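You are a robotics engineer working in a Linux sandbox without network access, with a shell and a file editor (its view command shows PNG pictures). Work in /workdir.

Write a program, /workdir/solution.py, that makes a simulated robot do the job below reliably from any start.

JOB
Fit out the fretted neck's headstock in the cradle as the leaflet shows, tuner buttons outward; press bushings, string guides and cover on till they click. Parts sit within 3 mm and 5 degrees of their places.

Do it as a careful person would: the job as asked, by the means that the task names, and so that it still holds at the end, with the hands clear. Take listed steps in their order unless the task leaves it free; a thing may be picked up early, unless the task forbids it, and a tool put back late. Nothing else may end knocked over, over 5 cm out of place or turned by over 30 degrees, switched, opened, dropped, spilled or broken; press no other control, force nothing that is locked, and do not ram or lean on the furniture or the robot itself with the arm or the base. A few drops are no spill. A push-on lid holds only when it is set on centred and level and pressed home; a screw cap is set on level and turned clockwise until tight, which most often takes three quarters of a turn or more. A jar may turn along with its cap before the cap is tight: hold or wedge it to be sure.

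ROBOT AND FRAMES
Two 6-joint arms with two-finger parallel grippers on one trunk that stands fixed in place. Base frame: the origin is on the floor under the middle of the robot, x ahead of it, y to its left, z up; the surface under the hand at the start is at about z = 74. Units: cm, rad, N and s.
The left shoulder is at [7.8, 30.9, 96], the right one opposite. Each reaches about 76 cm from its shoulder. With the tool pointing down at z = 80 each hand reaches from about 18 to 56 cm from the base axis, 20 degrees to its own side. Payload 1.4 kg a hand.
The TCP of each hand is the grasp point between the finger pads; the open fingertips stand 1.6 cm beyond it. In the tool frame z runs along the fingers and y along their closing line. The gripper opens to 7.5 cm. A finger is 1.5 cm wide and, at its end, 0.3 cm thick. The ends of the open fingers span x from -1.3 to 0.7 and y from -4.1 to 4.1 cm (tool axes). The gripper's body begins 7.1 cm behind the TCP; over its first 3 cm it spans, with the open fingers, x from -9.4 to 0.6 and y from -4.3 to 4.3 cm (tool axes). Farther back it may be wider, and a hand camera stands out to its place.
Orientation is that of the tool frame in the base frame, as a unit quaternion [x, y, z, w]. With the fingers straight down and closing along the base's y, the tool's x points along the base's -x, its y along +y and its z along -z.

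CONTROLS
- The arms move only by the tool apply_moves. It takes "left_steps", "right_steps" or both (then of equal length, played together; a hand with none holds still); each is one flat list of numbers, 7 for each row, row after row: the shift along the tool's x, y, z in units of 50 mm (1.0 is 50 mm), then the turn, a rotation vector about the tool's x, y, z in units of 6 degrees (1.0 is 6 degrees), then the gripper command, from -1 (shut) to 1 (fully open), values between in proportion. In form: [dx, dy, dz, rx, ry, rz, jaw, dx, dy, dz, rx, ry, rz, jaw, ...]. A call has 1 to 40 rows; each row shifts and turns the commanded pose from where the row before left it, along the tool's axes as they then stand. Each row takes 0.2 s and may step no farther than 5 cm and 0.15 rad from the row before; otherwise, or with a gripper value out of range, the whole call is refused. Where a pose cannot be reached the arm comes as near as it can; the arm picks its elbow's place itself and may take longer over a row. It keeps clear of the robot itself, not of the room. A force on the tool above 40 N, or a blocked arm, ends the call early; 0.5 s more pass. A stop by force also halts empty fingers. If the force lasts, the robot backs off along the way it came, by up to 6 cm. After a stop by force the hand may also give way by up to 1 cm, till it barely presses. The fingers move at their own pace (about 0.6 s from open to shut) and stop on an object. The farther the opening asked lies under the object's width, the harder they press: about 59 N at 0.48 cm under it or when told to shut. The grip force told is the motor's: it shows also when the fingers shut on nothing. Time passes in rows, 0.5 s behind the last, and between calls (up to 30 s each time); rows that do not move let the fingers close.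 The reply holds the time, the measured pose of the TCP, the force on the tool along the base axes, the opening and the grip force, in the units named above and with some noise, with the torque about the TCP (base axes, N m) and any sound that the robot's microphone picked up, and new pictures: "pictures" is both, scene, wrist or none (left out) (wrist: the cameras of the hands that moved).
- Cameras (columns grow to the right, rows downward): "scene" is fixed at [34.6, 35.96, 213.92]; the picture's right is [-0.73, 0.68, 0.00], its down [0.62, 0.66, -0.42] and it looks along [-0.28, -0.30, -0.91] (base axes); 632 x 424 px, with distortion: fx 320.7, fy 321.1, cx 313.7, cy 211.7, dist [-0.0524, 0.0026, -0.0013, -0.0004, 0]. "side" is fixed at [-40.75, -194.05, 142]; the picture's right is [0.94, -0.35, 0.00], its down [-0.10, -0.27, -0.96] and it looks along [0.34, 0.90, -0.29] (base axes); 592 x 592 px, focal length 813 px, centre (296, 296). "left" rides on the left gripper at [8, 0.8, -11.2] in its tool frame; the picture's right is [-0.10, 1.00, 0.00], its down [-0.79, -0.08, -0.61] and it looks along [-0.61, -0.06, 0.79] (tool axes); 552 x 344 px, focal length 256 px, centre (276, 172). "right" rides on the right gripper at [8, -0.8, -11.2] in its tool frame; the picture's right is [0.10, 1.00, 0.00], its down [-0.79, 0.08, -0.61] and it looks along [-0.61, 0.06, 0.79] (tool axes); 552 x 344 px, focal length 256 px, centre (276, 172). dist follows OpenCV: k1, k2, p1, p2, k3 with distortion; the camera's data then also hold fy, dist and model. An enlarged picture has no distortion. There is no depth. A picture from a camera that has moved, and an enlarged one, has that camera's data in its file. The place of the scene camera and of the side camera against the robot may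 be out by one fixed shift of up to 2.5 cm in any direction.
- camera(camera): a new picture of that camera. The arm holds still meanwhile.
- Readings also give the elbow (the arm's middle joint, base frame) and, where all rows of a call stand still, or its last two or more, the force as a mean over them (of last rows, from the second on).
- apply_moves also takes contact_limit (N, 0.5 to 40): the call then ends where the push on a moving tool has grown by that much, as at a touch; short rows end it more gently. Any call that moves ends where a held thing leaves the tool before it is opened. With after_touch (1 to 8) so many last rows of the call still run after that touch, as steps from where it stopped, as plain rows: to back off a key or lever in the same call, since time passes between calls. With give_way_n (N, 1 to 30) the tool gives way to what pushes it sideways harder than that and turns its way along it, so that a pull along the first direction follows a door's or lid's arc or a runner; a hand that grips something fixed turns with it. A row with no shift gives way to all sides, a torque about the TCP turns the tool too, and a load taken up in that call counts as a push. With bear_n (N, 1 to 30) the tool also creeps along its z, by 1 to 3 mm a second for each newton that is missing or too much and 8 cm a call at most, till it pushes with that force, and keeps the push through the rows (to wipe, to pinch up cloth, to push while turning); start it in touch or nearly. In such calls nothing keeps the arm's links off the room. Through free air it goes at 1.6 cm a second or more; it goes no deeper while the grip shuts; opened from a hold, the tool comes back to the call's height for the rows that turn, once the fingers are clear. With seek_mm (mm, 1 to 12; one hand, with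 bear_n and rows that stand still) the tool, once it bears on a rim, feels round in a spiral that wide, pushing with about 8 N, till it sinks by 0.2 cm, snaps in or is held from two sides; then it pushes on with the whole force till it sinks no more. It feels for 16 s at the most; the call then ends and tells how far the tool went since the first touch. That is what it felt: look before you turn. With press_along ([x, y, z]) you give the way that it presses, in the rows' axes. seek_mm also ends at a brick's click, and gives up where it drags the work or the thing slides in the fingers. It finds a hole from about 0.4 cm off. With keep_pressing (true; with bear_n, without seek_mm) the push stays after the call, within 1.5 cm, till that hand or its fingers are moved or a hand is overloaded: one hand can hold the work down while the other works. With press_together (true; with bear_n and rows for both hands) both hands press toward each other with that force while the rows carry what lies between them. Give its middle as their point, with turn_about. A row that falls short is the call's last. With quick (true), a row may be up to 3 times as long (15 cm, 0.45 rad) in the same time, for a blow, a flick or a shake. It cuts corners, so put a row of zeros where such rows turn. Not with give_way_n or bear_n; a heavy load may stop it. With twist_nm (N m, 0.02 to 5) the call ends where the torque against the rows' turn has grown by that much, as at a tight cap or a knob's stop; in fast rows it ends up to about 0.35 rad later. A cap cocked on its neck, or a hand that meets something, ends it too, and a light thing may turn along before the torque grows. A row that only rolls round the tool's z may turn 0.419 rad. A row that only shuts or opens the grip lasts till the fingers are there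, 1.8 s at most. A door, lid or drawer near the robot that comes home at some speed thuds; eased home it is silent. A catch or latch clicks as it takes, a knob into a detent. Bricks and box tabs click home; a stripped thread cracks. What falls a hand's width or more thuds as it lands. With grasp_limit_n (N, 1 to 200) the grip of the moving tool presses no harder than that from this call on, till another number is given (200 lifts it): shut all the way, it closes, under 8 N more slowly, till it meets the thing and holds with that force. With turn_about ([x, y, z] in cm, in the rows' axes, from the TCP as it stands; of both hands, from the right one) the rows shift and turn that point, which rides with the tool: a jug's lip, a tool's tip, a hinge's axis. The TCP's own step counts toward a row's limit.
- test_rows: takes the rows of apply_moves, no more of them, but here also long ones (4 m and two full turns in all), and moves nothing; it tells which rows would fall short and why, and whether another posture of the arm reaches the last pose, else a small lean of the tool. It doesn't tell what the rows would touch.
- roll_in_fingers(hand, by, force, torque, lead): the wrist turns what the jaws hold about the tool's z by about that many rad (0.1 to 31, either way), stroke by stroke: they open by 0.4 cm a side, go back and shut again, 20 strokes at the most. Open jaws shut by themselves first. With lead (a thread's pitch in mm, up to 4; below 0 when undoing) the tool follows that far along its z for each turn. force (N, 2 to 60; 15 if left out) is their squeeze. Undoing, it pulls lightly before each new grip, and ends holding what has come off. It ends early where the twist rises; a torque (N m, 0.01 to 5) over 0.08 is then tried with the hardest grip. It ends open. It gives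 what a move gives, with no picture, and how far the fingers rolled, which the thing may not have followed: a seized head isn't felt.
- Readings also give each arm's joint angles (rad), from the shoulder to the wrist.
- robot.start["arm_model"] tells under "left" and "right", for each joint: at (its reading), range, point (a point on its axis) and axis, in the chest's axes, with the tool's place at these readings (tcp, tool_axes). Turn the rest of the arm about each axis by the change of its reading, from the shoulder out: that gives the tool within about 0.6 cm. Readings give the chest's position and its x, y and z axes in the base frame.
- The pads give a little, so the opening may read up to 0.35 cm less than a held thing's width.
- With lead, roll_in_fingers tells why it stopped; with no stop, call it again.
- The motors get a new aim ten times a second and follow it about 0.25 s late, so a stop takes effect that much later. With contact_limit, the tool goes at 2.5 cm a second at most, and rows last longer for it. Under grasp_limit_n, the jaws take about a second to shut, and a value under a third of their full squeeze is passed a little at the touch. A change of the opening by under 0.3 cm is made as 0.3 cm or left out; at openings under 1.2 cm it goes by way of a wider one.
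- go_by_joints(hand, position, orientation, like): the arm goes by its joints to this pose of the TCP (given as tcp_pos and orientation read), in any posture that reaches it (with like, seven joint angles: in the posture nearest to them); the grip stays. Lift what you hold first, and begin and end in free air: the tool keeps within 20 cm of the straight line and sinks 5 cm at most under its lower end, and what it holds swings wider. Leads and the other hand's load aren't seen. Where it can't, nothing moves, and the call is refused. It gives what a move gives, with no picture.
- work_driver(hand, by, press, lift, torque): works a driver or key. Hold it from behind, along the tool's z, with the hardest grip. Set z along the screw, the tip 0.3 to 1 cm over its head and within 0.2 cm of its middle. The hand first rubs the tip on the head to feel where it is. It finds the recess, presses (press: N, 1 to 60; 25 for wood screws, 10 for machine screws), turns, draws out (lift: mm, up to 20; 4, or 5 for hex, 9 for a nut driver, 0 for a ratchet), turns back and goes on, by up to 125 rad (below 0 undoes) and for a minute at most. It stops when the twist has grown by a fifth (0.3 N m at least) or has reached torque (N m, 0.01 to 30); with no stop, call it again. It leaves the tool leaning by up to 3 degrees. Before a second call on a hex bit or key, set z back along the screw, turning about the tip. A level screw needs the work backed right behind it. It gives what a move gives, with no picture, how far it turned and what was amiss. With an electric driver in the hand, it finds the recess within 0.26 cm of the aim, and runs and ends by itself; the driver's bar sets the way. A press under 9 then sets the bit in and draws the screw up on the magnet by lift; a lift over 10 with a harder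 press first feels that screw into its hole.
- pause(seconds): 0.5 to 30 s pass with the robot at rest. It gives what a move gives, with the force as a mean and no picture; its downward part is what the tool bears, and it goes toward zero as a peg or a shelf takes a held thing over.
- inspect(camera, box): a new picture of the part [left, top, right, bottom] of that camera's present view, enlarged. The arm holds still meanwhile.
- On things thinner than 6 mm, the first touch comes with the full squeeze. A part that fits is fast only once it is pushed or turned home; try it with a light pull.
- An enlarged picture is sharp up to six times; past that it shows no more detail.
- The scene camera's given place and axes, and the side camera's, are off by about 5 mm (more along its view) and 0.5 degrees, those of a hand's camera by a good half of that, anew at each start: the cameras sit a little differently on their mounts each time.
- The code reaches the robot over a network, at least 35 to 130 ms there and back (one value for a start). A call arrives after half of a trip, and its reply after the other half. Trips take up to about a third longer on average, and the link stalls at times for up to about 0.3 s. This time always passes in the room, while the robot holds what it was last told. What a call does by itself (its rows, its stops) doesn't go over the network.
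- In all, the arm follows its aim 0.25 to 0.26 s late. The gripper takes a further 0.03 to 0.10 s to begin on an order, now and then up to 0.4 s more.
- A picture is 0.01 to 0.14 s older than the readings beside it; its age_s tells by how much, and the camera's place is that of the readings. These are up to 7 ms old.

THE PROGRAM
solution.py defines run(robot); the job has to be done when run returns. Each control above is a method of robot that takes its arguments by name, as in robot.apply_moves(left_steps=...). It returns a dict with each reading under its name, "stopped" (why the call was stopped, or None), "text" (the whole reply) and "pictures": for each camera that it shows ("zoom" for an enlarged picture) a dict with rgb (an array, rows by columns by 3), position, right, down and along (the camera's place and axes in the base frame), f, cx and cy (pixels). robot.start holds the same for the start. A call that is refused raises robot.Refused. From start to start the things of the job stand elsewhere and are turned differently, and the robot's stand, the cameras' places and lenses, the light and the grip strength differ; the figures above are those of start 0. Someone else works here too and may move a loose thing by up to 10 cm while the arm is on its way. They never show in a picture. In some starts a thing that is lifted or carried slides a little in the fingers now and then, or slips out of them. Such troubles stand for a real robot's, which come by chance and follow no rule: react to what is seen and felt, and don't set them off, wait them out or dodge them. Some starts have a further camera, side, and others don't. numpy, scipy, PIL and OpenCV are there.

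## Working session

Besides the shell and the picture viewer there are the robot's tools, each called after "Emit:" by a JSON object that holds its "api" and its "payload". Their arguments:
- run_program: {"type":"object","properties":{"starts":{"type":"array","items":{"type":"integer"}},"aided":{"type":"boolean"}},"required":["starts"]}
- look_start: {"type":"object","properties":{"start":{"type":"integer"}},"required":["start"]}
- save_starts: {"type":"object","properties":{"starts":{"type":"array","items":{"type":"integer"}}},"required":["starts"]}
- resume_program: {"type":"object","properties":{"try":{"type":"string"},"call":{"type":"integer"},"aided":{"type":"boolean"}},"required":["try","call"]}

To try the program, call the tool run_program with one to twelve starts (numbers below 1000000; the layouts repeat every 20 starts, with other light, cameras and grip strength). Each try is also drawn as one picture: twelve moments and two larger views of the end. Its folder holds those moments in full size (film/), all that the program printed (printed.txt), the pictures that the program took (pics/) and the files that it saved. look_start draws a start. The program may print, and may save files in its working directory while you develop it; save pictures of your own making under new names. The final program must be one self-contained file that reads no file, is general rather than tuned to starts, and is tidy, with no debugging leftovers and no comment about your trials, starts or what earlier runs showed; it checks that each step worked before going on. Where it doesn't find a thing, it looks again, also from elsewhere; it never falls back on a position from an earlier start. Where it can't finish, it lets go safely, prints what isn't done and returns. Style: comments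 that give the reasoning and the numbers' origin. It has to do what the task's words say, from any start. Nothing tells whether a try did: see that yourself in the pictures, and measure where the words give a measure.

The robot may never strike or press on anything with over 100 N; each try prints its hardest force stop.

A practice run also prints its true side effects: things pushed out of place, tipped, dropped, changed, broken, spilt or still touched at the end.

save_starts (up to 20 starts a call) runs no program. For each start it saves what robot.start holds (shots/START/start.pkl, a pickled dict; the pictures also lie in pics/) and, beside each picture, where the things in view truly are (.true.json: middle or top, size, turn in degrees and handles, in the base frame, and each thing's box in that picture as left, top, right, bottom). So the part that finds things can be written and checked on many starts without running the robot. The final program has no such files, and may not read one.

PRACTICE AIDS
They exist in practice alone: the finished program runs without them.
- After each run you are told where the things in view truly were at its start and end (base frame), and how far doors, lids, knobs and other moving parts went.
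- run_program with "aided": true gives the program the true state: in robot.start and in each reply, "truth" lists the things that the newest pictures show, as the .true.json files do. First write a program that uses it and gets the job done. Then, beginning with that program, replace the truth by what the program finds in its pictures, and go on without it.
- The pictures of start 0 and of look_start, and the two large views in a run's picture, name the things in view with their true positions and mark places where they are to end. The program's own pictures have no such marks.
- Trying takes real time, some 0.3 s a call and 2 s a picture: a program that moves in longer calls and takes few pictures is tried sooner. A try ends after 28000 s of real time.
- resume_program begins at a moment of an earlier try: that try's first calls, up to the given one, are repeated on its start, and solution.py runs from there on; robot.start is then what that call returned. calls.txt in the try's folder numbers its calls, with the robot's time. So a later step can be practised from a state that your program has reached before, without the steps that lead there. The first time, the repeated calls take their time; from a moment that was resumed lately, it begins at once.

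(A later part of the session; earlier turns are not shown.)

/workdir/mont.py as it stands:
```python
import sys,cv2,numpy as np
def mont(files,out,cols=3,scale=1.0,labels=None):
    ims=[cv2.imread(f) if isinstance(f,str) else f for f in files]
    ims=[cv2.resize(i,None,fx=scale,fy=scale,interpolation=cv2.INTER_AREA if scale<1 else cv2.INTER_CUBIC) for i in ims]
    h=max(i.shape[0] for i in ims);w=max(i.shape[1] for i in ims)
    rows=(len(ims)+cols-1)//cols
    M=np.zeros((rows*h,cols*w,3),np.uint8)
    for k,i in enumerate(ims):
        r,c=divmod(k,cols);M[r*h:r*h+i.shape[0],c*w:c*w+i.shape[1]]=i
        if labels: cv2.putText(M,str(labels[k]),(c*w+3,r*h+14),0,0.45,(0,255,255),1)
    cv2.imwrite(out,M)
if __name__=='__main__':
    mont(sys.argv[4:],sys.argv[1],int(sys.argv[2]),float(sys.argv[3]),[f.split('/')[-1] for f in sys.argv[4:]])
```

Emit:
{"api": "run_program", "payload": {"starts": [200,201,202,203,204,205,206,207,208,209,210,211]}}

```text
start 200: the program ran to its end; ended at 1805 s after 1523 calls; force stops 0; side effects: none; picture: runs/031_start200/film.png
truly, at the start (base frame, cm): fretted neck middle [33.9, -36.1, 75.3], turned -88.0 degrees; machine head middle [33.2, 12.6, 75.9], turned 84.0 degrees; machine head middle [23.9, -0.7, 75.9], turned -11.0 degrees; machine head middle [28.1, 2.1, 75.9], turned 6.0 degrees; machine head middle [28.9, 7.5, 75.9], turned 118.0 degrees; machine head middle [38.9, 12.7, 75.9], turned 175.0 degrees; machine head middle [37.0, 7.5, 75.9], turned -92.0 degrees; slotted bone nut middle [27.6, 16.6, 74.6], turned -170.0 degrees; tuner bushing middle [53.2, 13.9, 76.0], turned 82.0 degrees; tuner bushing middle [33.0, 18.6, 74.6], turned -13.0 degrees; tuner bushing middle [30.5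, 26.6, 74.6], turned 153.0 degrees; tuner bushing middle [47.9, 18.3, 76.0], turned -47.0 degrees; tuner bushing middle [35.8, -0.4, 74.6], turned -67.0 degrees; tuner bushing middle [38.4, 23.0, 74.6], turned 98.0 degrees; string guide middle [24.0, -15.7, 74.6], turned 45.0 degrees; string guide middle [50.2, 10.1, 74.5], turned -145.0 degrees
truly, at the end (base frame, cm): fretted neck middle [47.8, -27.5, 78.4], turned -90.0 degrees; machine head middle [44.3, 0.6, 77.9], turned 90.0 degrees; machine head middle [51.5, -3.2, 77.9], turned -90.0 degrees; machine head middle [44.3, -3.2, 77.9], turned 90.0 degrees; machine head middle [44.3, -7.0, 77.9], turned 89.0 degrees; machine head middle [51.5, 0.6, 77.9], turned -90.0 degrees; machine head middle [51.5, -7.1, 77.9], turned -90.0 degrees; slotted bone nut middle [47.8, -12.6, 79.6], turned 90.0 degrees; tuner bushing middle [50.3, -3.3, 78.3], turned 67.0 degrees; tuner bushing middle [45.5, -3.3, 78.3], turned -25.0 degrees; tuner bushing middle [50.3, -7.1, 78.3], turned 50.0 degrees; tuner bushing middle [50.3, 0.5, 78.3], turned -47.0 degrees; tuner bushing middle [45.5, -7.1, 78.3], turned -79.0 degrees; tuner bushing middle [45.5, 0.5, 78.3], turned 81.0 degrees; string guide middle [49.1, -5.2, 78.6], turned -136.0 degrees; string guide middle [46.7, -5.2, 78.6], turned -164.0 degrees
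Setback: the string guide is not where it was
All parts are fitted.

start 201: the program ran to its end; ended at 1886 s after 1475 calls; force stops 0; side effects: none; picture: runs/031_start201/film.png
truly, at the start (base frame, cm): fretted neck middle [44.5, -25.0, 75.3], turned -89.0 degrees; machine head middle [39.0, 12.1, 75.9], turned -12.0 degrees; machine head middle [56.6, 35.7, 75.9], turned 48.0 degrees; machine head middle [36.0, -2.6, 75.9], turned -26.0 degrees; machine head middle [65.0, 35.6, 75.9], turned 130.0 degrees; machine head middle [43.5, 24.7, 75.9], turned 116.0 degrees; machine head middle [45.7, 31.4, 75.9], turned 167.0 degrees; slotted bone nut middle [61.3, 23.8, 76.0], turned -144.0 degrees; tuner bushing middle [37.4, 27.5, 74.6], turned -29.0 degrees; tuner bushing middle [40.8, 17.4, 74.6], turned -146.0 degrees; tuner bushing middle [46.4, 37.1, 74.6], turned -39.0 degrees; tuner bushing middle [57.6, 22.4, 76.0], turned -169.0 degrees; tuner bushing middle [34.9, 15.4, 74.6], turned -48.0 degrees; tuner bushing middle [44.5, 16.8, 74.6], turned -145.0 degrees; string guide middle [38.4, 21.2, 74.6], turned 159.0 degrees; string guide middle [35.8, 3.8, 74.6], turned -150.0 degrees
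truly, at the end (base frame, cm): fretted neck middle [57.8, -17.6, 78.4], turned -90.0 degrees; machine head middle [61.5, 6.7, 77.9], turned -90.0 degrees; machine head middle [54.3, 2.9, 77.9], turned 89.0 degrees; machine head middle [61.5, 10.5, 77.9], turned -90.0 degrees; machine head middle [61.5, 2.9, 77.9], turned -90.0 degrees; machine head middle [54.3, 10.5, 77.9], turned 90.0 degrees; machine head middle [54.3, 6.7, 77.9], turned 90.0 degrees; slotted bone nut middle [57.8, -2.6, 79.6], turned -91.0 degrees; tuner bushing middle [55.5, 10.5, 78.3], turned -53.0 degrees; tuner bushing middle [60.3, 10.5, 78.3], turned -147.0 degrees; tuner bushing middle [60.3, 2.9, 78.3], turned -85.0 degrees; tuner bushing middle [55.5, 2.9, 78.3], turned 175.0 degrees; tuner bushing middle [60.3, 6.7, 78.3], turned -56.0 degrees; tuner bushing middle [55.5, 6.7, 78.3], turned -157.0 degrees; string guide middle [56.7, 4.8, 78.6], turned 157.0 degrees; string guide middle [59.1, 4.8, 78.6], turned 152.0 degrees
Setback: the right arm: stopped in row 11 (right hand): the held thing left the tool; the commanded pose is now the measured one
Setback: the cover is not where it was
All parts are fitted.

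start 202: the program ran to its end; ended at 1938 s after 1515 calls; force stops 0; side effects: none; picture: runs/031_start202/film.png
truly, at the start (base frame, cm): fretted neck middle [39.0, -32.3, 75.3], turned -89.0 degrees; machine head middle [55.5, 31.0, 75.9], turned -21.0 degrees; machine head middle [38.3, 26.1, 75.9], turned -65.0 degrees; machine head middle [40.3, 13.4, 75.9], turned -89.0 degrees; machine head middle [45.9, 21.3, 75.9], turned 134.0 degrees; machine head middle [39.5, 17.6, 75.9], turned 77.0 degrees; machine head middle [45.0, 7.5, 75.9], turned 52.0 degrees; slotted bone nut middle [50.5, 31.7, 74.6], turned -154.0 degrees; tuner bushing middle [33.7, 16.4, 74.6], turned -119.0 degrees; tuner bushing middle [63.4, 24.6, 76.0], turned -54.0 degrees; tuner bushing middle [65.5, 29.7, 74.6], turned 37.0 degrees; tuner bushing middle [45.2, 12.7, 74.6], turned 90.0 degrees; tuner bushing middle [53.3, 27.0, 74.6], turned 20.0 degrees; string guide middle [60.7, 30.7, 74.6], turned 118.0 degrees; string guide middle [35.2, 21.7, 74.6], turned 147.0 degrees; truss rod cover middle [36.3, 6.6, 74.6], turned 48.0 degrees
truly, at the end (base frame, cm): fretted neck middle [57.9, -22.5, 78.4], turned -90.0 degrees; machine head middle [61.5, -2.0, 77.9], turned -90.0 degrees; machine head middle [61.5, 1.8, 77.9], turned -90.0 degrees; machine head middle [61.5, 5.5, 77.9], turned -90.0 degrees; machine head middle [54.3, -2.1, 77.9], turned 90.0 degrees; machine head middle [54.3, 1.7, 77.9], turned 90.0 degrees; machine head middle [54.3, 5.6, 77.9], turned 90.0 degrees; slotted bone nut middle [58.0, -7.6, 79.6], turned -90.0 degrees; tuner bushing middle [55.6, 5.5, 78.3], turned -111.0 degrees; tuner bushing middle [60.3,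 1.7, 78.3], turned 157.0 degrees; tuner bushing middle [55.5, -2.1, 78.3], turned -86.0 degrees; tuner bushing middle [60.4, 5.5, 78.3], turned 7.0 degrees; tuner bushing middle [55.5, 1.7, 78.3], turned 87.0 degrees; tuner bushing middle [60.3, -2.1, 78.3], turned -39.0 degrees; string guide middle [59.1, -0.2, 78.6], turned 151.0 degrees; string guide middle [56.7, -0.2, 78.6], turned -158.0 degrees
Setback: the string guide is not where it was
All parts are fitted.

start 203: the program ran to its end; ended at 2259 s after 1764 calls; force stops 0; side effects: none; picture: runs/031_start203/film.png
truly, at the start (base frame, cm): fretted neck middle [37.0, -34.5, 75.3], turned -90.0 degrees; machine head middle [38.5, 17.7, 75.9], turned 66.0 degrees; machine head middle [42.4, 25.8, 75.9], turned -34.0 degrees; machine head middle [40.6, 0.2, 75.9], turned 92.0 degrees; machine head middle [38.9, 11.4, 75.9], turned 117.0 degrees; machine head middle [28.7, 3.7, 75.9], turned 173.0 degrees; machine head middle [34.8, 6.7, 75.9], turned 86.0 degrees; slotted bone nut middle [55.0, 14.4, 76.0], turned 6.0 degrees; tuner bushing middle [58.5, 23.5, 74.6], turned -115.0 degrees; tuner bushing middle [29.6, 26.5, 74.6], turned 173.0 degrees; tuner bushing middle [34.1, 0.7, 74.6], turned 164.0 degrees; tuner bushing middle [43.5, -5.9, 74.6], turned 27.0 degrees; tuner bushing middle [31.0, 23.1, 74.6], turned 84.0 degrees; tuner bushing middle [50.6, 11.7, 76.0], turned -117.0 degrees; string guide middle [50.8, 24.9, 74.6], turned 147.0 degrees; string guide middle [42.9, 5.1, 74.6], turned 65.0 degrees
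truly, at the end (base frame, cm): fretted neck middle [52.8, -27.5, 78.4], turned -90.0 degrees; machine head middle [56.5, -7.1, 77.9], turned -90.0 degrees; machine head middle [56.5, 0.5, 77.9], turned -90.0 degrees; machine head middle [49.3, -7.0, 77.9], turned 91.0 degrees; machine head middle [49.3, 0.5, 77.9], turned 90.0 degrees; machine head middle [49.3, -3.3, 77.9], turned 90.0 degrees; machine head middle [56.5, -3.2, 77.9], turned -90.0 degrees; slotted bone nut middle [52.9, -12.6, 79.6], turned -89.0 degrees; tuner bushing middle [50.5, -3.3, 78.3], turned -132.0 degrees; tuner bushing middle [55.3, -3.3, 78.3], turned -158.0 degrees; tuner bushing middle [50.5, -7.1, 78.3], turned 125.0 degrees; tuner bushing middle [50.5, 0.5, 78.3], turned 22.0 degrees; tuner bushing middle [55.3, -7.1, 78.3], turned 38.0 degrees; tuner bushing middle [55.3, 0.5, 78.3], turned -153.0 degrees; string guide middle [54.1, -5.2, 78.6], turned -106.0 degrees; string guide middle [51.7, -5.2, 78.6], turned 131.0 degrees
Setback: the right arm: stopped in row 11 (right hand): the held thing left the tool; the commanded pose is now the measured one
Setback: the machine head is not where it was
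Setback: no clear way for the left arm
Setback: no clear way for the left arm
Setback: no clear way for the left arm
Setback: no clear way for the left arm
Setback: no clear way for the left arm
Setback: no clear way for the left arm
Setback: the machine head is not where it was
All parts are fitted.

start 204: the program ran to its end; ended at 1683 s after 1425 calls; force stops 0; side effects: none; picture: runs/031_start204/film.png
truly, at the start (base frame, cm): fretted neck middle [43.0, -30.9, 75.3], turned -89.0 degrees; machine head middle [41.3, 23.2, 75.9], turned -118.0 degrees; machine head middle [41.9, 17.1, 75.9], turned 80.0 degrees; machine head middle [46.9, 24.6, 75.9], turned -15.0 degrees; machine head middle [45.4, 32.0, 75.9], turned 156.0 degrees; machine head middle [43.5, 10.3, 75.9], turned -119.0 degrees; machine head middle [36.6, 12.3, 75.9], turned 98.0 degrees; slotted bone nut middle [37.9, 29.9, 74.6], turned -116.0 degrees; tuner bushing middle [49.8, 29.6, 74.6], turned -167.0 degrees; tuner bushing middle [43.1, 5.6, 74.6], turned 91.0 degrees; tuner bushing middle [58.4, 33.7, 74.6], turned -63.0 degrees; tuner bushing middle [50.7, 16.3, 74.6], turned 51.0 degrees; string guide middle [54.5, 30.2, 74.6], turned -10.0 degrees; string guide middle [62.1, 14.0, 74.6], turned -19.0 degrees; truss rod cover middle [34.5, -2.9, 74.6], turned -145.0 degrees; neck cradle middle [57.8, -23.0, 76.2], turned -90.0 degrees
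truly, at the end (base frame, cm): fretted neck middle [57.9, -22.6, 78.4], turned -90.0 degrees; machine head middle [61.5, -2.0, 77.9], turned -90.0 degrees; machine head middle [54.3, -2.0, 77.9], turned 90.0 degrees; machine head middle [61.5, 1.7, 77.9], turned -90.0 degrees; machine head middle [54.3, 1.8, 77.9], turned 90.0 degrees; machine head middle [61.5, 5.6, 77.9], turned -90.0 degrees; machine head middle [54.3, 5.6, 77.9], turned 90.0 degrees; slotted bone nut middle [57.9, -7.6, 79.6], turned -90.0 degrees; tuner bushing middle [55.5, 1.7, 78.3], turned 165.0 degrees; tuner bushing middle [60.3, 5.5, 78.3], turned -93.0 degrees; tuner bushing middle [55.5, -2.1, 78.3], turned 72.0 degrees; tuner bushing middle [55.5, 5.5, 78.3], turned -85.0 degrees; tuner bushing middle [60.3, 1.7, 78.3], turned -124.0 degrees; tuner bushing middle [60.3, -2.1, 78.3], turned -131.0 degrees; string guide middle [56.7, -0.2, 78.6], turned 161.0 degrees; string guide middle [59.1, -0.2, 78.6], turned -133.0 degrees
Setback: the machine head is not where it was
All parts are fitted.

start 205: the program ran to its end; ended at 1781 s after 1392 calls; force stops 0; side effects: none; picture: runs/031_start205/film.png
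truly, at the start (base frame, cm): fretted neck middle [25.8, -31.1, 75.3], turned -89.0 degrees; machine head middle [29.2, 25.6, 75.9], turned 142.0 degrees; machine head middle [20.7, 22.3, 75.9], turned 112.0 degrees; machine head middle [22.0, 30.7, 75.9], turned -176.0 degrees; machine head middle [23.8, 13.4, 75.9], turned -47.0 degrees; machine head middle [36.6, 29.4, 75.9], turned 90.0 degrees; machine head middle [48.1, 32.2, 75.9], turned -149.0 degrees; slotted bone nut middle [47.0, 25.2, 76.0], turned 86.0 degrees; tuner bushing middle [33.4, -5.0, 74.6], turned -178.0 degrees; tuner bushing middle [29.4, 7.6, 74.6], turned -77.0 degrees; tuner bushing middle [43.3, 33.5, 74.6], turned 149.0 degrees; tuner bushing middle [34.6, 20.9, 74.6], turned 32.0 degrees; tuner bushing middle [33.0, 8.8, 74.6], turned -154.0 degrees; tuner bushing middle [25.0, 6.9, 74.6], turned 77.0 degrees; string guide middle [45.0, 14.3, 74.6], turned 160.0 degrees; string guide middle [29.3, 16.7, 74.6], turned 36.0 degrees
truly, at the end (base frame, cm): fretted neck middle [42.8, -22.6, 78.4], turned -90.0 degrees; machine head middle [39.2, 5.6, 77.9], turned 89.0 degrees; machine head middle [46.4, -2.1, 77.9], turned -91.0 degrees; machine head middle [46.4, 1.8, 77.9], turned -90.0 degrees; machine head middle [46.4, 5.6, 77.9], turned -89.0 degrees; machine head middle [39.2, 1.8, 77.9], turned 89.0 degrees; machine head middle [39.2, -2.0, 77.9], turned 90.0 degrees; slotted bone nut middle [42.7, -7.6, 79.6], turned 89.0 degrees; tuner bushing middle [40.4, -2.1, 78.3], turned 154.0 degrees; tuner bushing middle [45.2, -2.1, 78.3], turned 162.0 degrees; tuner bushing middle [45.2, 5.5, 78.3], turned 111.0 degrees; tuner bushing middle [45.2, 1.7, 78.3], turned -24.0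 degrees; tuner bushing middle [40.4, 1.7, 78.3], turned -155.0 degrees; tuner bushing middle [40.4, 5.5, 78.3], turned 108.0 degrees; string guide middle [41.6, -0.2, 78.6], turned -88.0 degrees; string guide middle [44.0, -0.2, 78.6], turned -166.0 degrees
Setback: the left arm fell short
Setback: the bushing is not where it was
All parts are fitted.

start 206: the program ran to its end; ended at 1908 s after 1526 calls; force stops 0; side effects: none; picture: runs/031_start206/film.png
truly, at the start (base frame, cm): fretted neck middle [31.9, -40.8, 75.3], turned -85.0 degrees; machine head middle [33.1, 18.3, 75.9], turned -153.0 degrees; machine head middle [26.6, 12.2, 75.9], turned 179.0 degrees; machine head middle [27.1, 6.4, 75.9], turned -69.0 degrees; machine head middle [32.8, -0.2, 75.9], turned 69.0 degrees; machine head middle [43.7, 24.8, 75.9], turned -84.0 degrees; machine head middle [34.5, 6.8, 75.9], turned -87.0 degrees; slotted bone nut middle [40.1, 15.3, 76.0], turned -136.0 degrees; tuner bushing middle [51.8, 27.9, 74.6], turned 131.0 degrees; tuner bushing middle [43.3, 28.6, 74.6], turned -76.0 degrees; tuner bushing middle [46.1, 10.4, 76.0], turned 46.0 degrees; tuner bushing middle [26.5, 21.1, 74.6], turned 33.0 degrees; tuner bushing middle [55.6, 23.4, 74.6], turned 35.0 degrees; string guide middle [50.2, 22.8, 74.6], turned -167.0 degrees; string guide middle [38.7, 22.9, 74.6], turned -172.0 degrees; truss rod cover middle [47.4, 16.0, 76.1], turned 106.0 degrees
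truly, at the end (base frame, cm): fretted neck middle [47.8, -27.5, 78.4], turned -90.0 degrees; machine head middle [51.5, 0.5, 77.9], turned -90.0 degrees; machine head middle [44.2, -3.3, 77.9], turned 90.0 degrees; machine head middle [51.5, -7.1, 77.9], turned -90.0 degrees; machine head middle [44.3, -7.1, 77.9], turned 90.0 degrees; machine head middle [44.2, 0.5, 77.9], turned 90.0 degrees; machine head middle [51.5, -3.3, 77.9], turned -90.0 degrees; slotted bone nut middle [47.8, -12.6, 79.6], turned -90.0 degrees; tuner bushing middle [45.4, 0.5, 78.3], turned 100.0 degrees; tuner bushing middle [45.4, -7.1, 78.3], turned 158.0 degrees; tuner bushing middle [50.2, 0.5, 78.3], turned -101.0 degrees; tuner bushing middle [45.4, -3.3, 78.3], turned 33.0 degrees; tuner bushing middle [50.2, -7.1, 78.3], turned -14.0 degrees; tuner bushing middle [50.2, -3.3, 78.3], turned 5.0 degrees; string guide middle [46.6, -5.2, 78.6], turned -150.0 degrees; string guide middle [49.0, -5.2, 78.6], turned -180.0 degrees
Setback: the cover is not where it was
Setback: the cover is not where it was
All parts are fitted.

start 207: the program ran to its end; ended at 1867 s after 1520 calls; force stops 0; side effects: none; picture: runs/031_start207/film.png
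truly, at the start (base frame, cm): fretted neck middle [27.8, -42.4, 75.3], turned -94.0 degrees; machine head middle [26.7, 11.5, 75.9], turned 160.0 degrees; machine head middle [29.7, 4.4, 75.9], turned 80.0 degrees; machine head middle [25.9, 18.3, 75.9], turned -86.0 degrees; machine head middle [21.7, 3.6, 75.9], turned 89.0 degrees; machine head middle [46.3, 21.2, 75.9], turned -85.0 degrees; machine head middle [32.5, 9.4, 75.9], turned 87.0 degrees; slotted bone nut middle [49.4, 7.2, 76.0], turned -124.0 degrees; tuner bushing middle [25.1, -5.1, 74.6], turned -4.0 degrees; tuner bushing middle [33.3, 14.0, 74.6], turned -77.0 degrees; tuner bushing middle [30.7, -6.8, 74.6], turned -177.0 degrees; tuner bushing middle [35.2, 23.7, 74.6], turned 71.0 degrees; tuner bushing middle [29.8, -2.5, 74.6], turned 172.0 degrees; string guide middle [40.5, 21.9, 74.6], turned 17.0 degrees; string guide middle [45.6, 3.8, 74.6], turned 162.0 degrees; truss rod cover middle [42.9, 12.8, 76.1], turned 77.0 degrees
truly, at the end (base frame, cm): fretted neck middle [42.8, -32.5, 78.4], turned -90.0 degrees; machine head middle [46.5, -8.2, 77.9], turned -90.0 degrees; machine head middle [39.3, -4.4, 77.9], turned 90.0 degrees; machine head middle [46.5, -12.0, 77.9], turned -90.0 degrees; machine head middle [39.3, -8.2, 77.9], turned 90.0 degrees; machine head middle [46.5, -4.4, 77.9], turned -90.0 degrees; machine head middle [39.3, -12.0, 77.9], turned 89.0 degrees; slotted bone nut middle [42.8, -17.5, 79.6], turned -90.0 degrees; tuner bushing middle [45.3, -12.1, 78.3], turned -63.0 degrees; tuner bushing middle [45.3, -8.3, 78.3], turned -109.0 degrees; tuner bushing middle [40.5, -4.5, 78.3], turned 165.0 degrees; tuner bushing middle [40.5, -8.3, 78.3],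 turned 39.0 degrees; tuner bushing middle [45.3, -4.5, 78.3], turned 73.0 degrees; tuner bushing middle [40.5, -12.1, 78.3], turned 127.0 degrees; string guide middle [41.7, -10.2, 78.6], turned -151.0 degrees; string guide middle [44.1, -10.2, 78.6], turned -141.0 degrees
Setback: the cover is not in the fingers as it was
All parts are fitted.

start 208: the program ran to its end; ended at 1692 s after 1450 calls; force stops 0; side effects: none; picture: runs/031_start208/film.png
truly, at the start (base frame, cm): fretted neck middle [33.6, -29.9, 75.3], turned -88.0 degrees; machine head middle [27.1, 20.7, 75.9], turned 49.0 degrees; machine head middle [24.3, -2.6, 75.9], turned -34.0 degrees; machine head middle [33.6, 14.9, 75.9], turned 95.0 degrees; machine head middle [38.3, 22.8, 75.9], turned -176.0 degrees; machine head middle [26.2, 11.5, 75.9], turned -70.0 degrees; machine head middle [23.5, 27.5, 75.9], turned 167.0 degrees; slotted bone nut middle [46.1, 30.5, 74.6], turned -63.0 degrees; tuner bushing middle [37.8, 8.4, 74.6], turned 16.0 degrees; tuner bushing middle [43.7, 20.9, 76.0], turned 146.0 degrees; tuner bushing middle [41.5, 30.5, 74.6], turned -3.0 degrees; tuner bushing middle [38.7, 14.7, 74.6], turned -117.0 degrees; tuner bushing middle [51.1, 30.5, 74.6], turned -22.0 degrees; tuner bushing middle [29.5, 30.5, 74.6], turned 133.0 degrees; string guide middle [33.5, 7.3, 74.6], turned 140.0 degrees; string guide middle [32.1, 23.2, 74.6], turned 16.0 degrees
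truly, at the end (base frame, cm): fretted neck middle [47.8, -22.6, 78.4], turned -90.0 degrees; machine head middle [44.2, 1.8, 77.9], turned 89.0 degrees; machine head middle [51.4, 1.7, 77.9], turned -90.0 degrees; machine head middle [44.2, 5.6, 77.9], turned 90.0 degrees; machine head middle [44.2, -2.1, 77.9], turned 90.0 degrees; machine head middle [51.4, -2.1, 77.9], turned -91.0 degrees; machine head middle [51.4, 5.6, 77.9], turned -89.0 degrees; slotted bone nut middle [47.8, -7.6, 79.6], turned -91.0 degrees; tuner bushing middle [45.5, 5.5, 78.3], turned 6.0 degrees; tuner bushing middle [50.2, 1.7, 78.3], turned 129.0 degrees; tuner bushing middle [45.4, -2.1, 78.3], turned -69.0 degrees; tuner bushing middle [50.3, 5.5, 78.3], turned -130.0 degrees; tuner bushing middle [45.4, 1.7, 78.3], turned -67.0 degrees; tuner bushing middle [50.2, -2.1, 78.3], turned 168.0 degrees; string guide middle [49.0, -0.2, 78.6], turned 129.0 degrees; string guide middle [46.6, -0.2, 78.6], turned 128.0 degrees
Setback: the machine head is not where it was
All parts are fitted.

start 209: the program ran to its end; ended at 1797 s after 1401 calls; force stops 0; side effects: none; picture: runs/031_start209/film.png
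truly, at the start (base frame, cm): fretted neck middle [34.2, -29.5, 75.3], turned -88.0 degrees; machine head middle [30.0, 23.7, 75.9], turned -106.0 degrees; machine head middle [27.4, 14.0, 75.9], turned 97.0 degrees; machine head middle [39.9, 35.2, 75.9], turned -170.0 degrees; machine head middle [31.4, 35.9, 75.9], turned -117.0 degrees; machine head middle [35.2, 11.0, 75.9], turned -141.0 degrees; machine head middle [53.6, 36.2, 75.9], turned 176.0 degrees; slotted bone nut middle [24.4, 23.0, 74.6], turned -29.0 degrees; tuner bushing middle [25.4, -2.7, 74.6], turned 57.0 degrees; tuner bushing middle [48.9, 22.8, 76.0], turned 124.0 degrees; tuner bushing middle [38.5, 6.0, 74.6], turned 140.0 degrees; tuner bushing middle [30.8, 28.5, 74.6], turned -94.0 degrees; tuner bushing middle [38.4, 29.0, 74.6], turned 2.0 degrees; tuner bushing middle [55.0, 24.4, 76.0], turned -117.0 degrees; string guide middle [45.2, 34.2, 74.6], turned 86.0 degrees; string guide middle [32.7, 18.1, 74.6], turned -83.0 degrees
truly, at the end (base frame, cm): fretted neck middle [47.8, -17.5, 78.4], turned -90.0 degrees; machine head middle [51.5, 10.6, 77.9], turned -90.0 degrees; machine head middle [44.2, 10.6, 77.9], turned 90.0 degrees; machine head middle [44.2, 6.8, 77.9], turned 90.0 degrees; machine head middle [44.2, 3.0, 77.9], turned 89.0 degrees; machine head middle [51.5, 6.8, 77.9], turned -91.0 degrees; machine head middle [51.5, 3.0, 77.9], turned -91.0 degrees; slotted bone nut middle [47.7, -2.5, 79.6], turned 90.0 degrees; tuner bushing middle [45.4, 3.0, 78.3], turned 117.0 degrees; tuner bushing middle [45.4, 10.6, 78.3], turned 109.0 degrees; tuner bushing middle [50.2, 10.6, 78.3], turned -174.0 degrees; tuner bushing middle [50.2, 6.8, 78.3], turned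 -109.0 degrees; tuner bushing middle [45.4, 6.8, 78.3], turned -12.0 degrees; tuner bushing middle [50.2, 3.0, 78.3], turned -76.0 degrees; string guide middle [49.0, 4.9, 78.6], turned 169.0 degrees; string guide middle [46.6, 4.9, 78.6], turned -90.0 degrees
Setback: the cover is not where it was
All parts are fitted.

start 210: the program ran to its end; ended at 1979 s after 1590 calls; force stops 0; side effects: none; picture: runs/031_start210/film.png
truly, at the start (base frame, cm): fretted neck middle [36.1, -29.5, 75.2], turned -90.0 degrees; machine head middle [40.7, 10.9, 75.9], turned -50.0 degrees; machine head middle [32.1, 22.0, 75.9], turned -77.0 degrees; machine head middle [33.7, 14.0, 75.9], turned 27.0 degrees; machine head middle [41.8, 22.5, 75.9], turned 5.0 degrees; machine head middle [30.9, 31.3, 75.9], turned 0.0 degrees; machine head middle [46.5, 31.3, 75.9], turned 31.0 degrees; slotted bone nut middle [42.4, 3.2, 74.6], turned -174.0 degrees; tuner bushing middle [37.3, 21.0, 74.6], turned 174.0 degrees; tuner bushing middle [55.0, 29.6, 74.6], turned 162.0 degrees; tuner bushing middle [35.4, 28.3, 74.6], turned -24.0 degrees; tuner bushing middle [51.4, 31.2, 74.6], turned -33.0 degrees; tuner bushing middle [57.9, 33.9, 74.6], turned 33.0 degrees; tuner bushing middle [32.4, 7.1, 74.6], turned 55.0 degrees; string guide middle [34.2, 33.9, 74.6], turned -113.0 degrees; string guide middle [28.7, 2.1, 74.6], turned -57.0 degrees
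truly, at the end (base frame, cm): fretted neck middle [52.9, -22.4, 78.4], turned -90.0 degrees; machine head middle [56.5, 5.6, 77.9], turned -90.0 degrees; machine head middle [56.5, -2.0, 77.9], turned -90.0 degrees; machine head middle [49.3, 5.7, 77.9], turned 90.0 degrees; machine head middle [49.3, -1.9, 77.9], turned 90.0 degrees; machine head middle [56.5, 1.8, 77.9], turned -90.0 degrees; machine head middle [49.3, 1.9, 77.9], turned 90.0 degrees; slotted bone nut middle [52.9, -7.5, 79.6], turned -90.0 degrees; tuner bushing middle [50.5, 5.6, 78.3], turned 144.0 degrees; tuner bushing middle [55.3, 1.8, 78.3], turned 129.0 degrees; tuner bushing middle [55.3, 5.6, 78.3], turned -54.0 degrees; tuner bushing middle [55.3, -2.0, 78.3], turned -54.0 degrees; tuner bushing middle [50.5, 1.8, 78.3], turned -36.0 degrees; tuner bushing middle [50.5, -2.0, 78.3], turned 56.0 degrees; string guide middle [54.1, -0.1, 78.6], turned 66.0 degrees; string guide middle [51.7, -0.1, 78.6], turned -150.0 degrees
Setback: the string guide is not where it was
Setback: the nut is not where it was
All parts are fitted.

start 211: the program ran to its end; ended at 1897 s after 1466 calls; force stops 0; side effects: none; picture: runs/031_start211/film.png
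truly, at the start (base frame, cm): fretted neck middle [25.1, -30.9, 75.3], turned -87.0 degrees; machine head middle [23.9, 23.2, 75.9], turned 11.0 degrees; machine head middle [21.8, 5.1, 75.9], turned -112.0 degrees; machine head middle [29.9, 18.3, 75.9], turned -103.0 degrees; machine head middle [28.8, 30.2, 75.9], turned 167.0 degrees; machine head middle [30.6, 24.7, 75.9], turned -73.0 degrees; machine head middle [30.3, 13.3, 75.9], turned -93.0 degrees; slotted bone nut middle [40.6, 30.7, 74.6], turned -108.0 degrees; tuner bushing middle [37.5, 20.6, 76.0], turned -45.0 degrees; tuner bushing middle [45.6, 14.3, 74.6], turned -153.0 degrees; tuner bushing middle [50.4, 29.6, 74.6], turned 175.0 degrees; tuner bushing middle [36.0, 30.8, 74.6], turned 30.0 degrees; tuner bushing middle [29.2, 3.8, 74.6], turned -12.0 degrees; tuner bushing middle [45.9, 28.2, 74.6], turned 102.0 degrees; truss rod cover middle [20.2, 13.2, 74.6], turned 95.0 degrees; bushing block middle [44.2, 21.0, 75.1], turned -90.0 degrees
truly, at the end (base frame, cm): fretted neck middle [42.7, -22.5, 78.4], turned -90.0 degrees; machine head middle [39.2, 1.8, 77.9], turned 90.0 degrees; machine head middle [39.2, -2.0, 77.9], turned 91.0 degrees; machine head middle [46.4, -2.0, 77.9], turned -89.0 degrees; machine head middle [39.2, 5.6, 77.9], turned 90.0 degrees; machine head middle [46.4, 5.6, 77.9], turned -89.0 degrees; machine head middle [46.4, 1.8, 77.9], turned -91.0 degrees; slotted bone nut middle [42.6, -7.5, 79.6], turned -91.0 degrees; tuner bushing middle [40.3, 5.6, 78.3], turned -26.0 degrees; tuner bushing middle [45.1, 1.8, 78.3], turned -109.0 degrees; tuner bushing middle [45.1, -2.0, 78.3], turned 145.0 degrees; tuner bushing middle [40.3, 1.8, 78.3],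 turned 20.0 degrees; tuner bushing middle [45.1, 5.6, 78.3], turned 8.0 degrees; tuner bushing middle [40.3, -2.0, 78.3], turned -48.0 degrees; string guide middle [41.5, -0.1, 78.6], turned -127.0 degrees; string guide middle [43.9, -0.1, 78.6], turned 179.0 degrees
Setback: the machine head is not where it was
Setback: no clear way for the left arm
All parts are fitted.
```

```bash
cd /workdir; cp solution.py bak/solution_run031.py; ls runs/031_start200 runs/031_start200/film; ls runs/031_start200/pics | tail -4; python3 -c "
from PIL import Image; print(Image.open('runs/031_start200/film.png').size)"
```

```text
runs/031_start200:
calls.txt
film
film.png
pics
printed.txt
solution.py

runs/031_start200/film:
00_0s.png
01_56s.png
02_110s.png
03_181s.png
04_280s.png
05_433s.png
06_606s.png
07_797s.png
08_983s.png
09_1215s.png
10_1505s.png
11_1805s.png
996_zoom.json
996_zoom.png
997_zoom.json
997_zoom.png
(1280, 1000)
```

View /workdir/runs/031_start206/film.png

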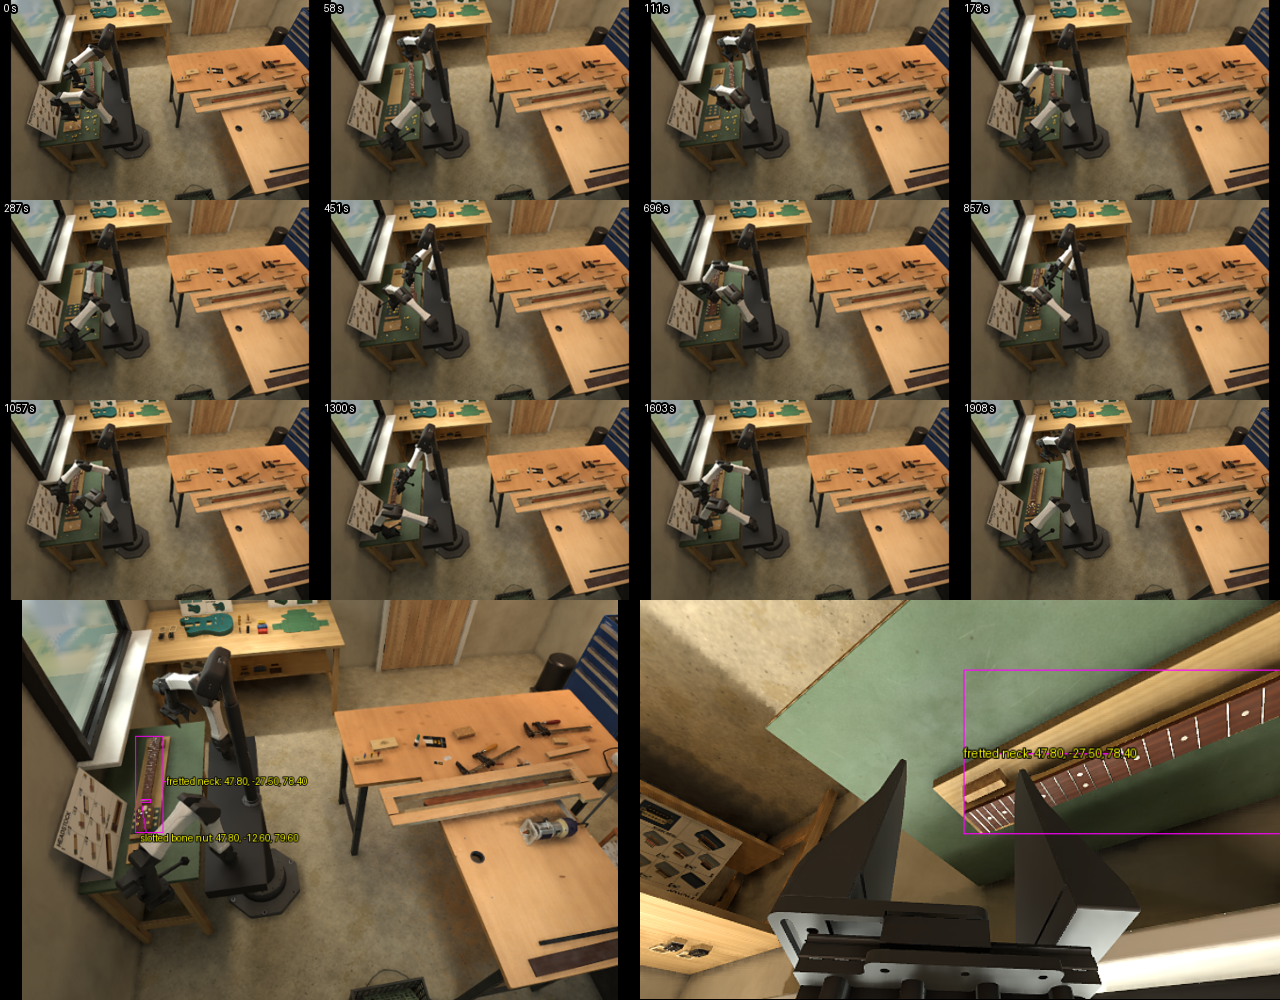

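```bash
cd /workdir && ls runs/031_start200/pics | sort -n | tail -4; head -5 runs/031_start200/calls.txt | cut -c1-200; cat > dev/ends.sh <<'E'
#!/bin/bash
# ends.sh RUN k : montage of the k-th last picture of every start of a run
cd /workdir; F=""
for d in runs/$1_start*; do f=$(ls $d/pics/*.png | sort -V | tail -$2 | head -1); cp $f /tmp/$(basename $d).png; F="$F /tmp/$(basename $d).png"; done
python3 mont.py /tmp/m.jpg 4 0.85 $F
E
chmod +x dev/ends.sh; dev/ends.sh 031 1
```

```text
1582_zoom.json
1582_zoom.png
1583_zoom.json
1583_zoom.png
1 0.1 s test_rows
2 3.7 s apply_moves
3 4.8 s apply_moves
4 4.9 s inspect
5 6.5 s apply_moves
```

View /tmp/m.jpg

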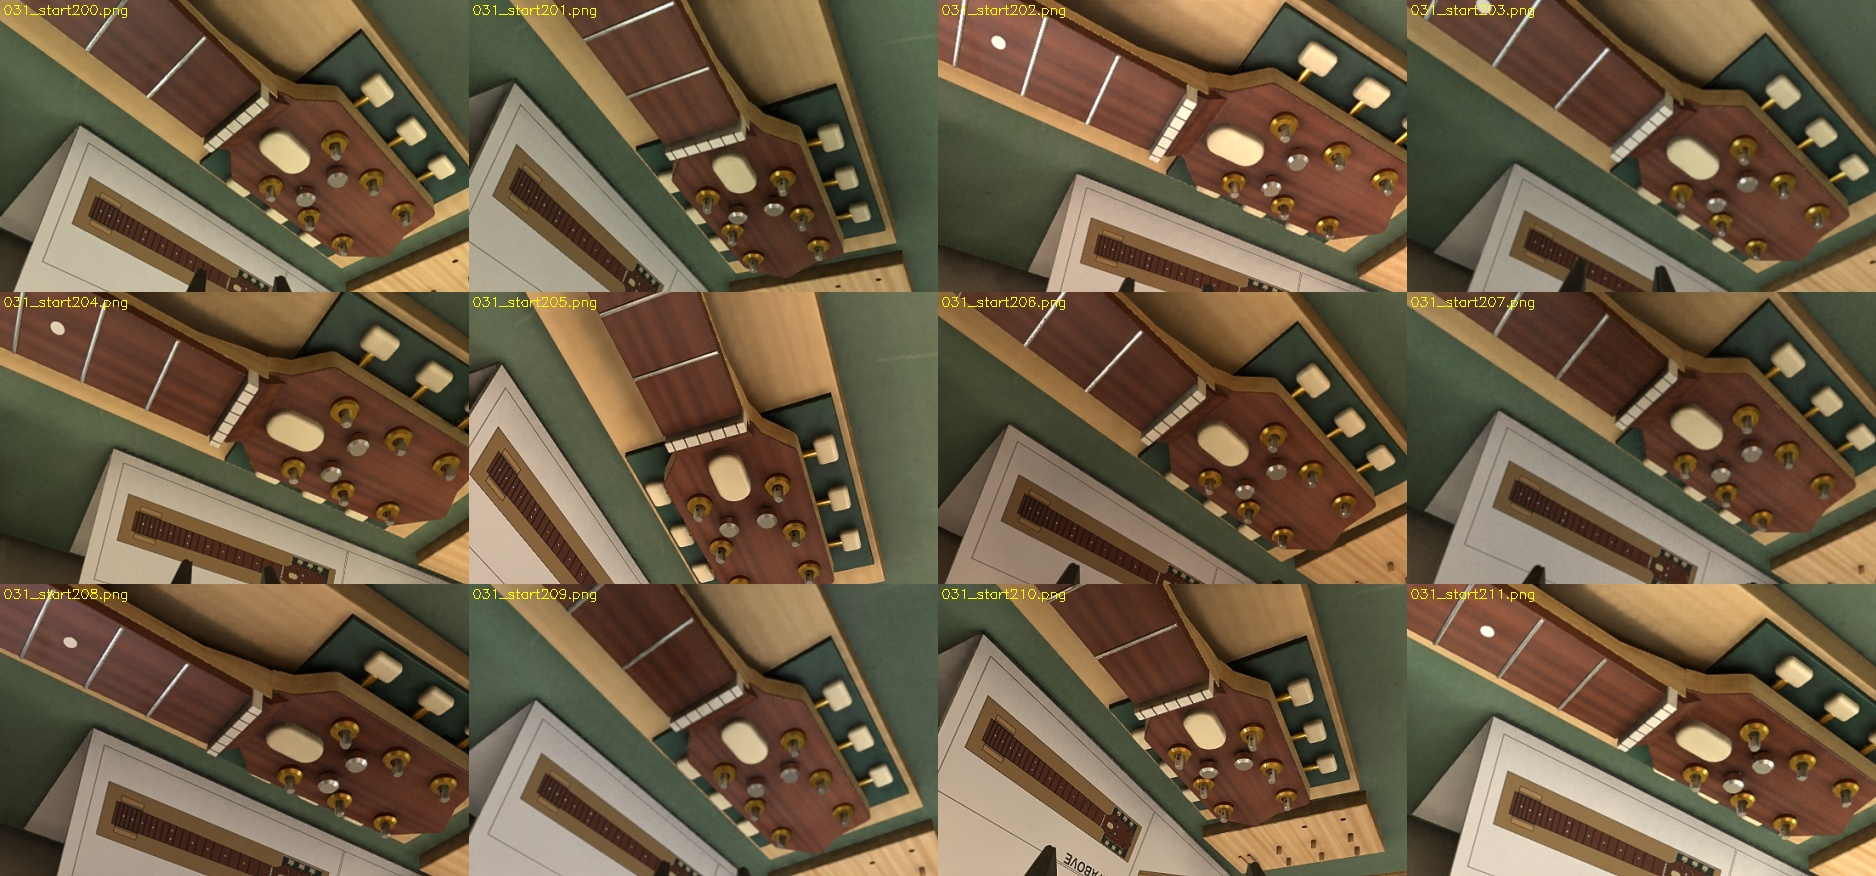

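```bash
cd /workdir && cmp solution.py bak/solution_run031.py && echo same && wc -l solution.py && ls runs | tail -3
```

```text
same
2685 solution.py
031_start209
031_start210
031_start211
```

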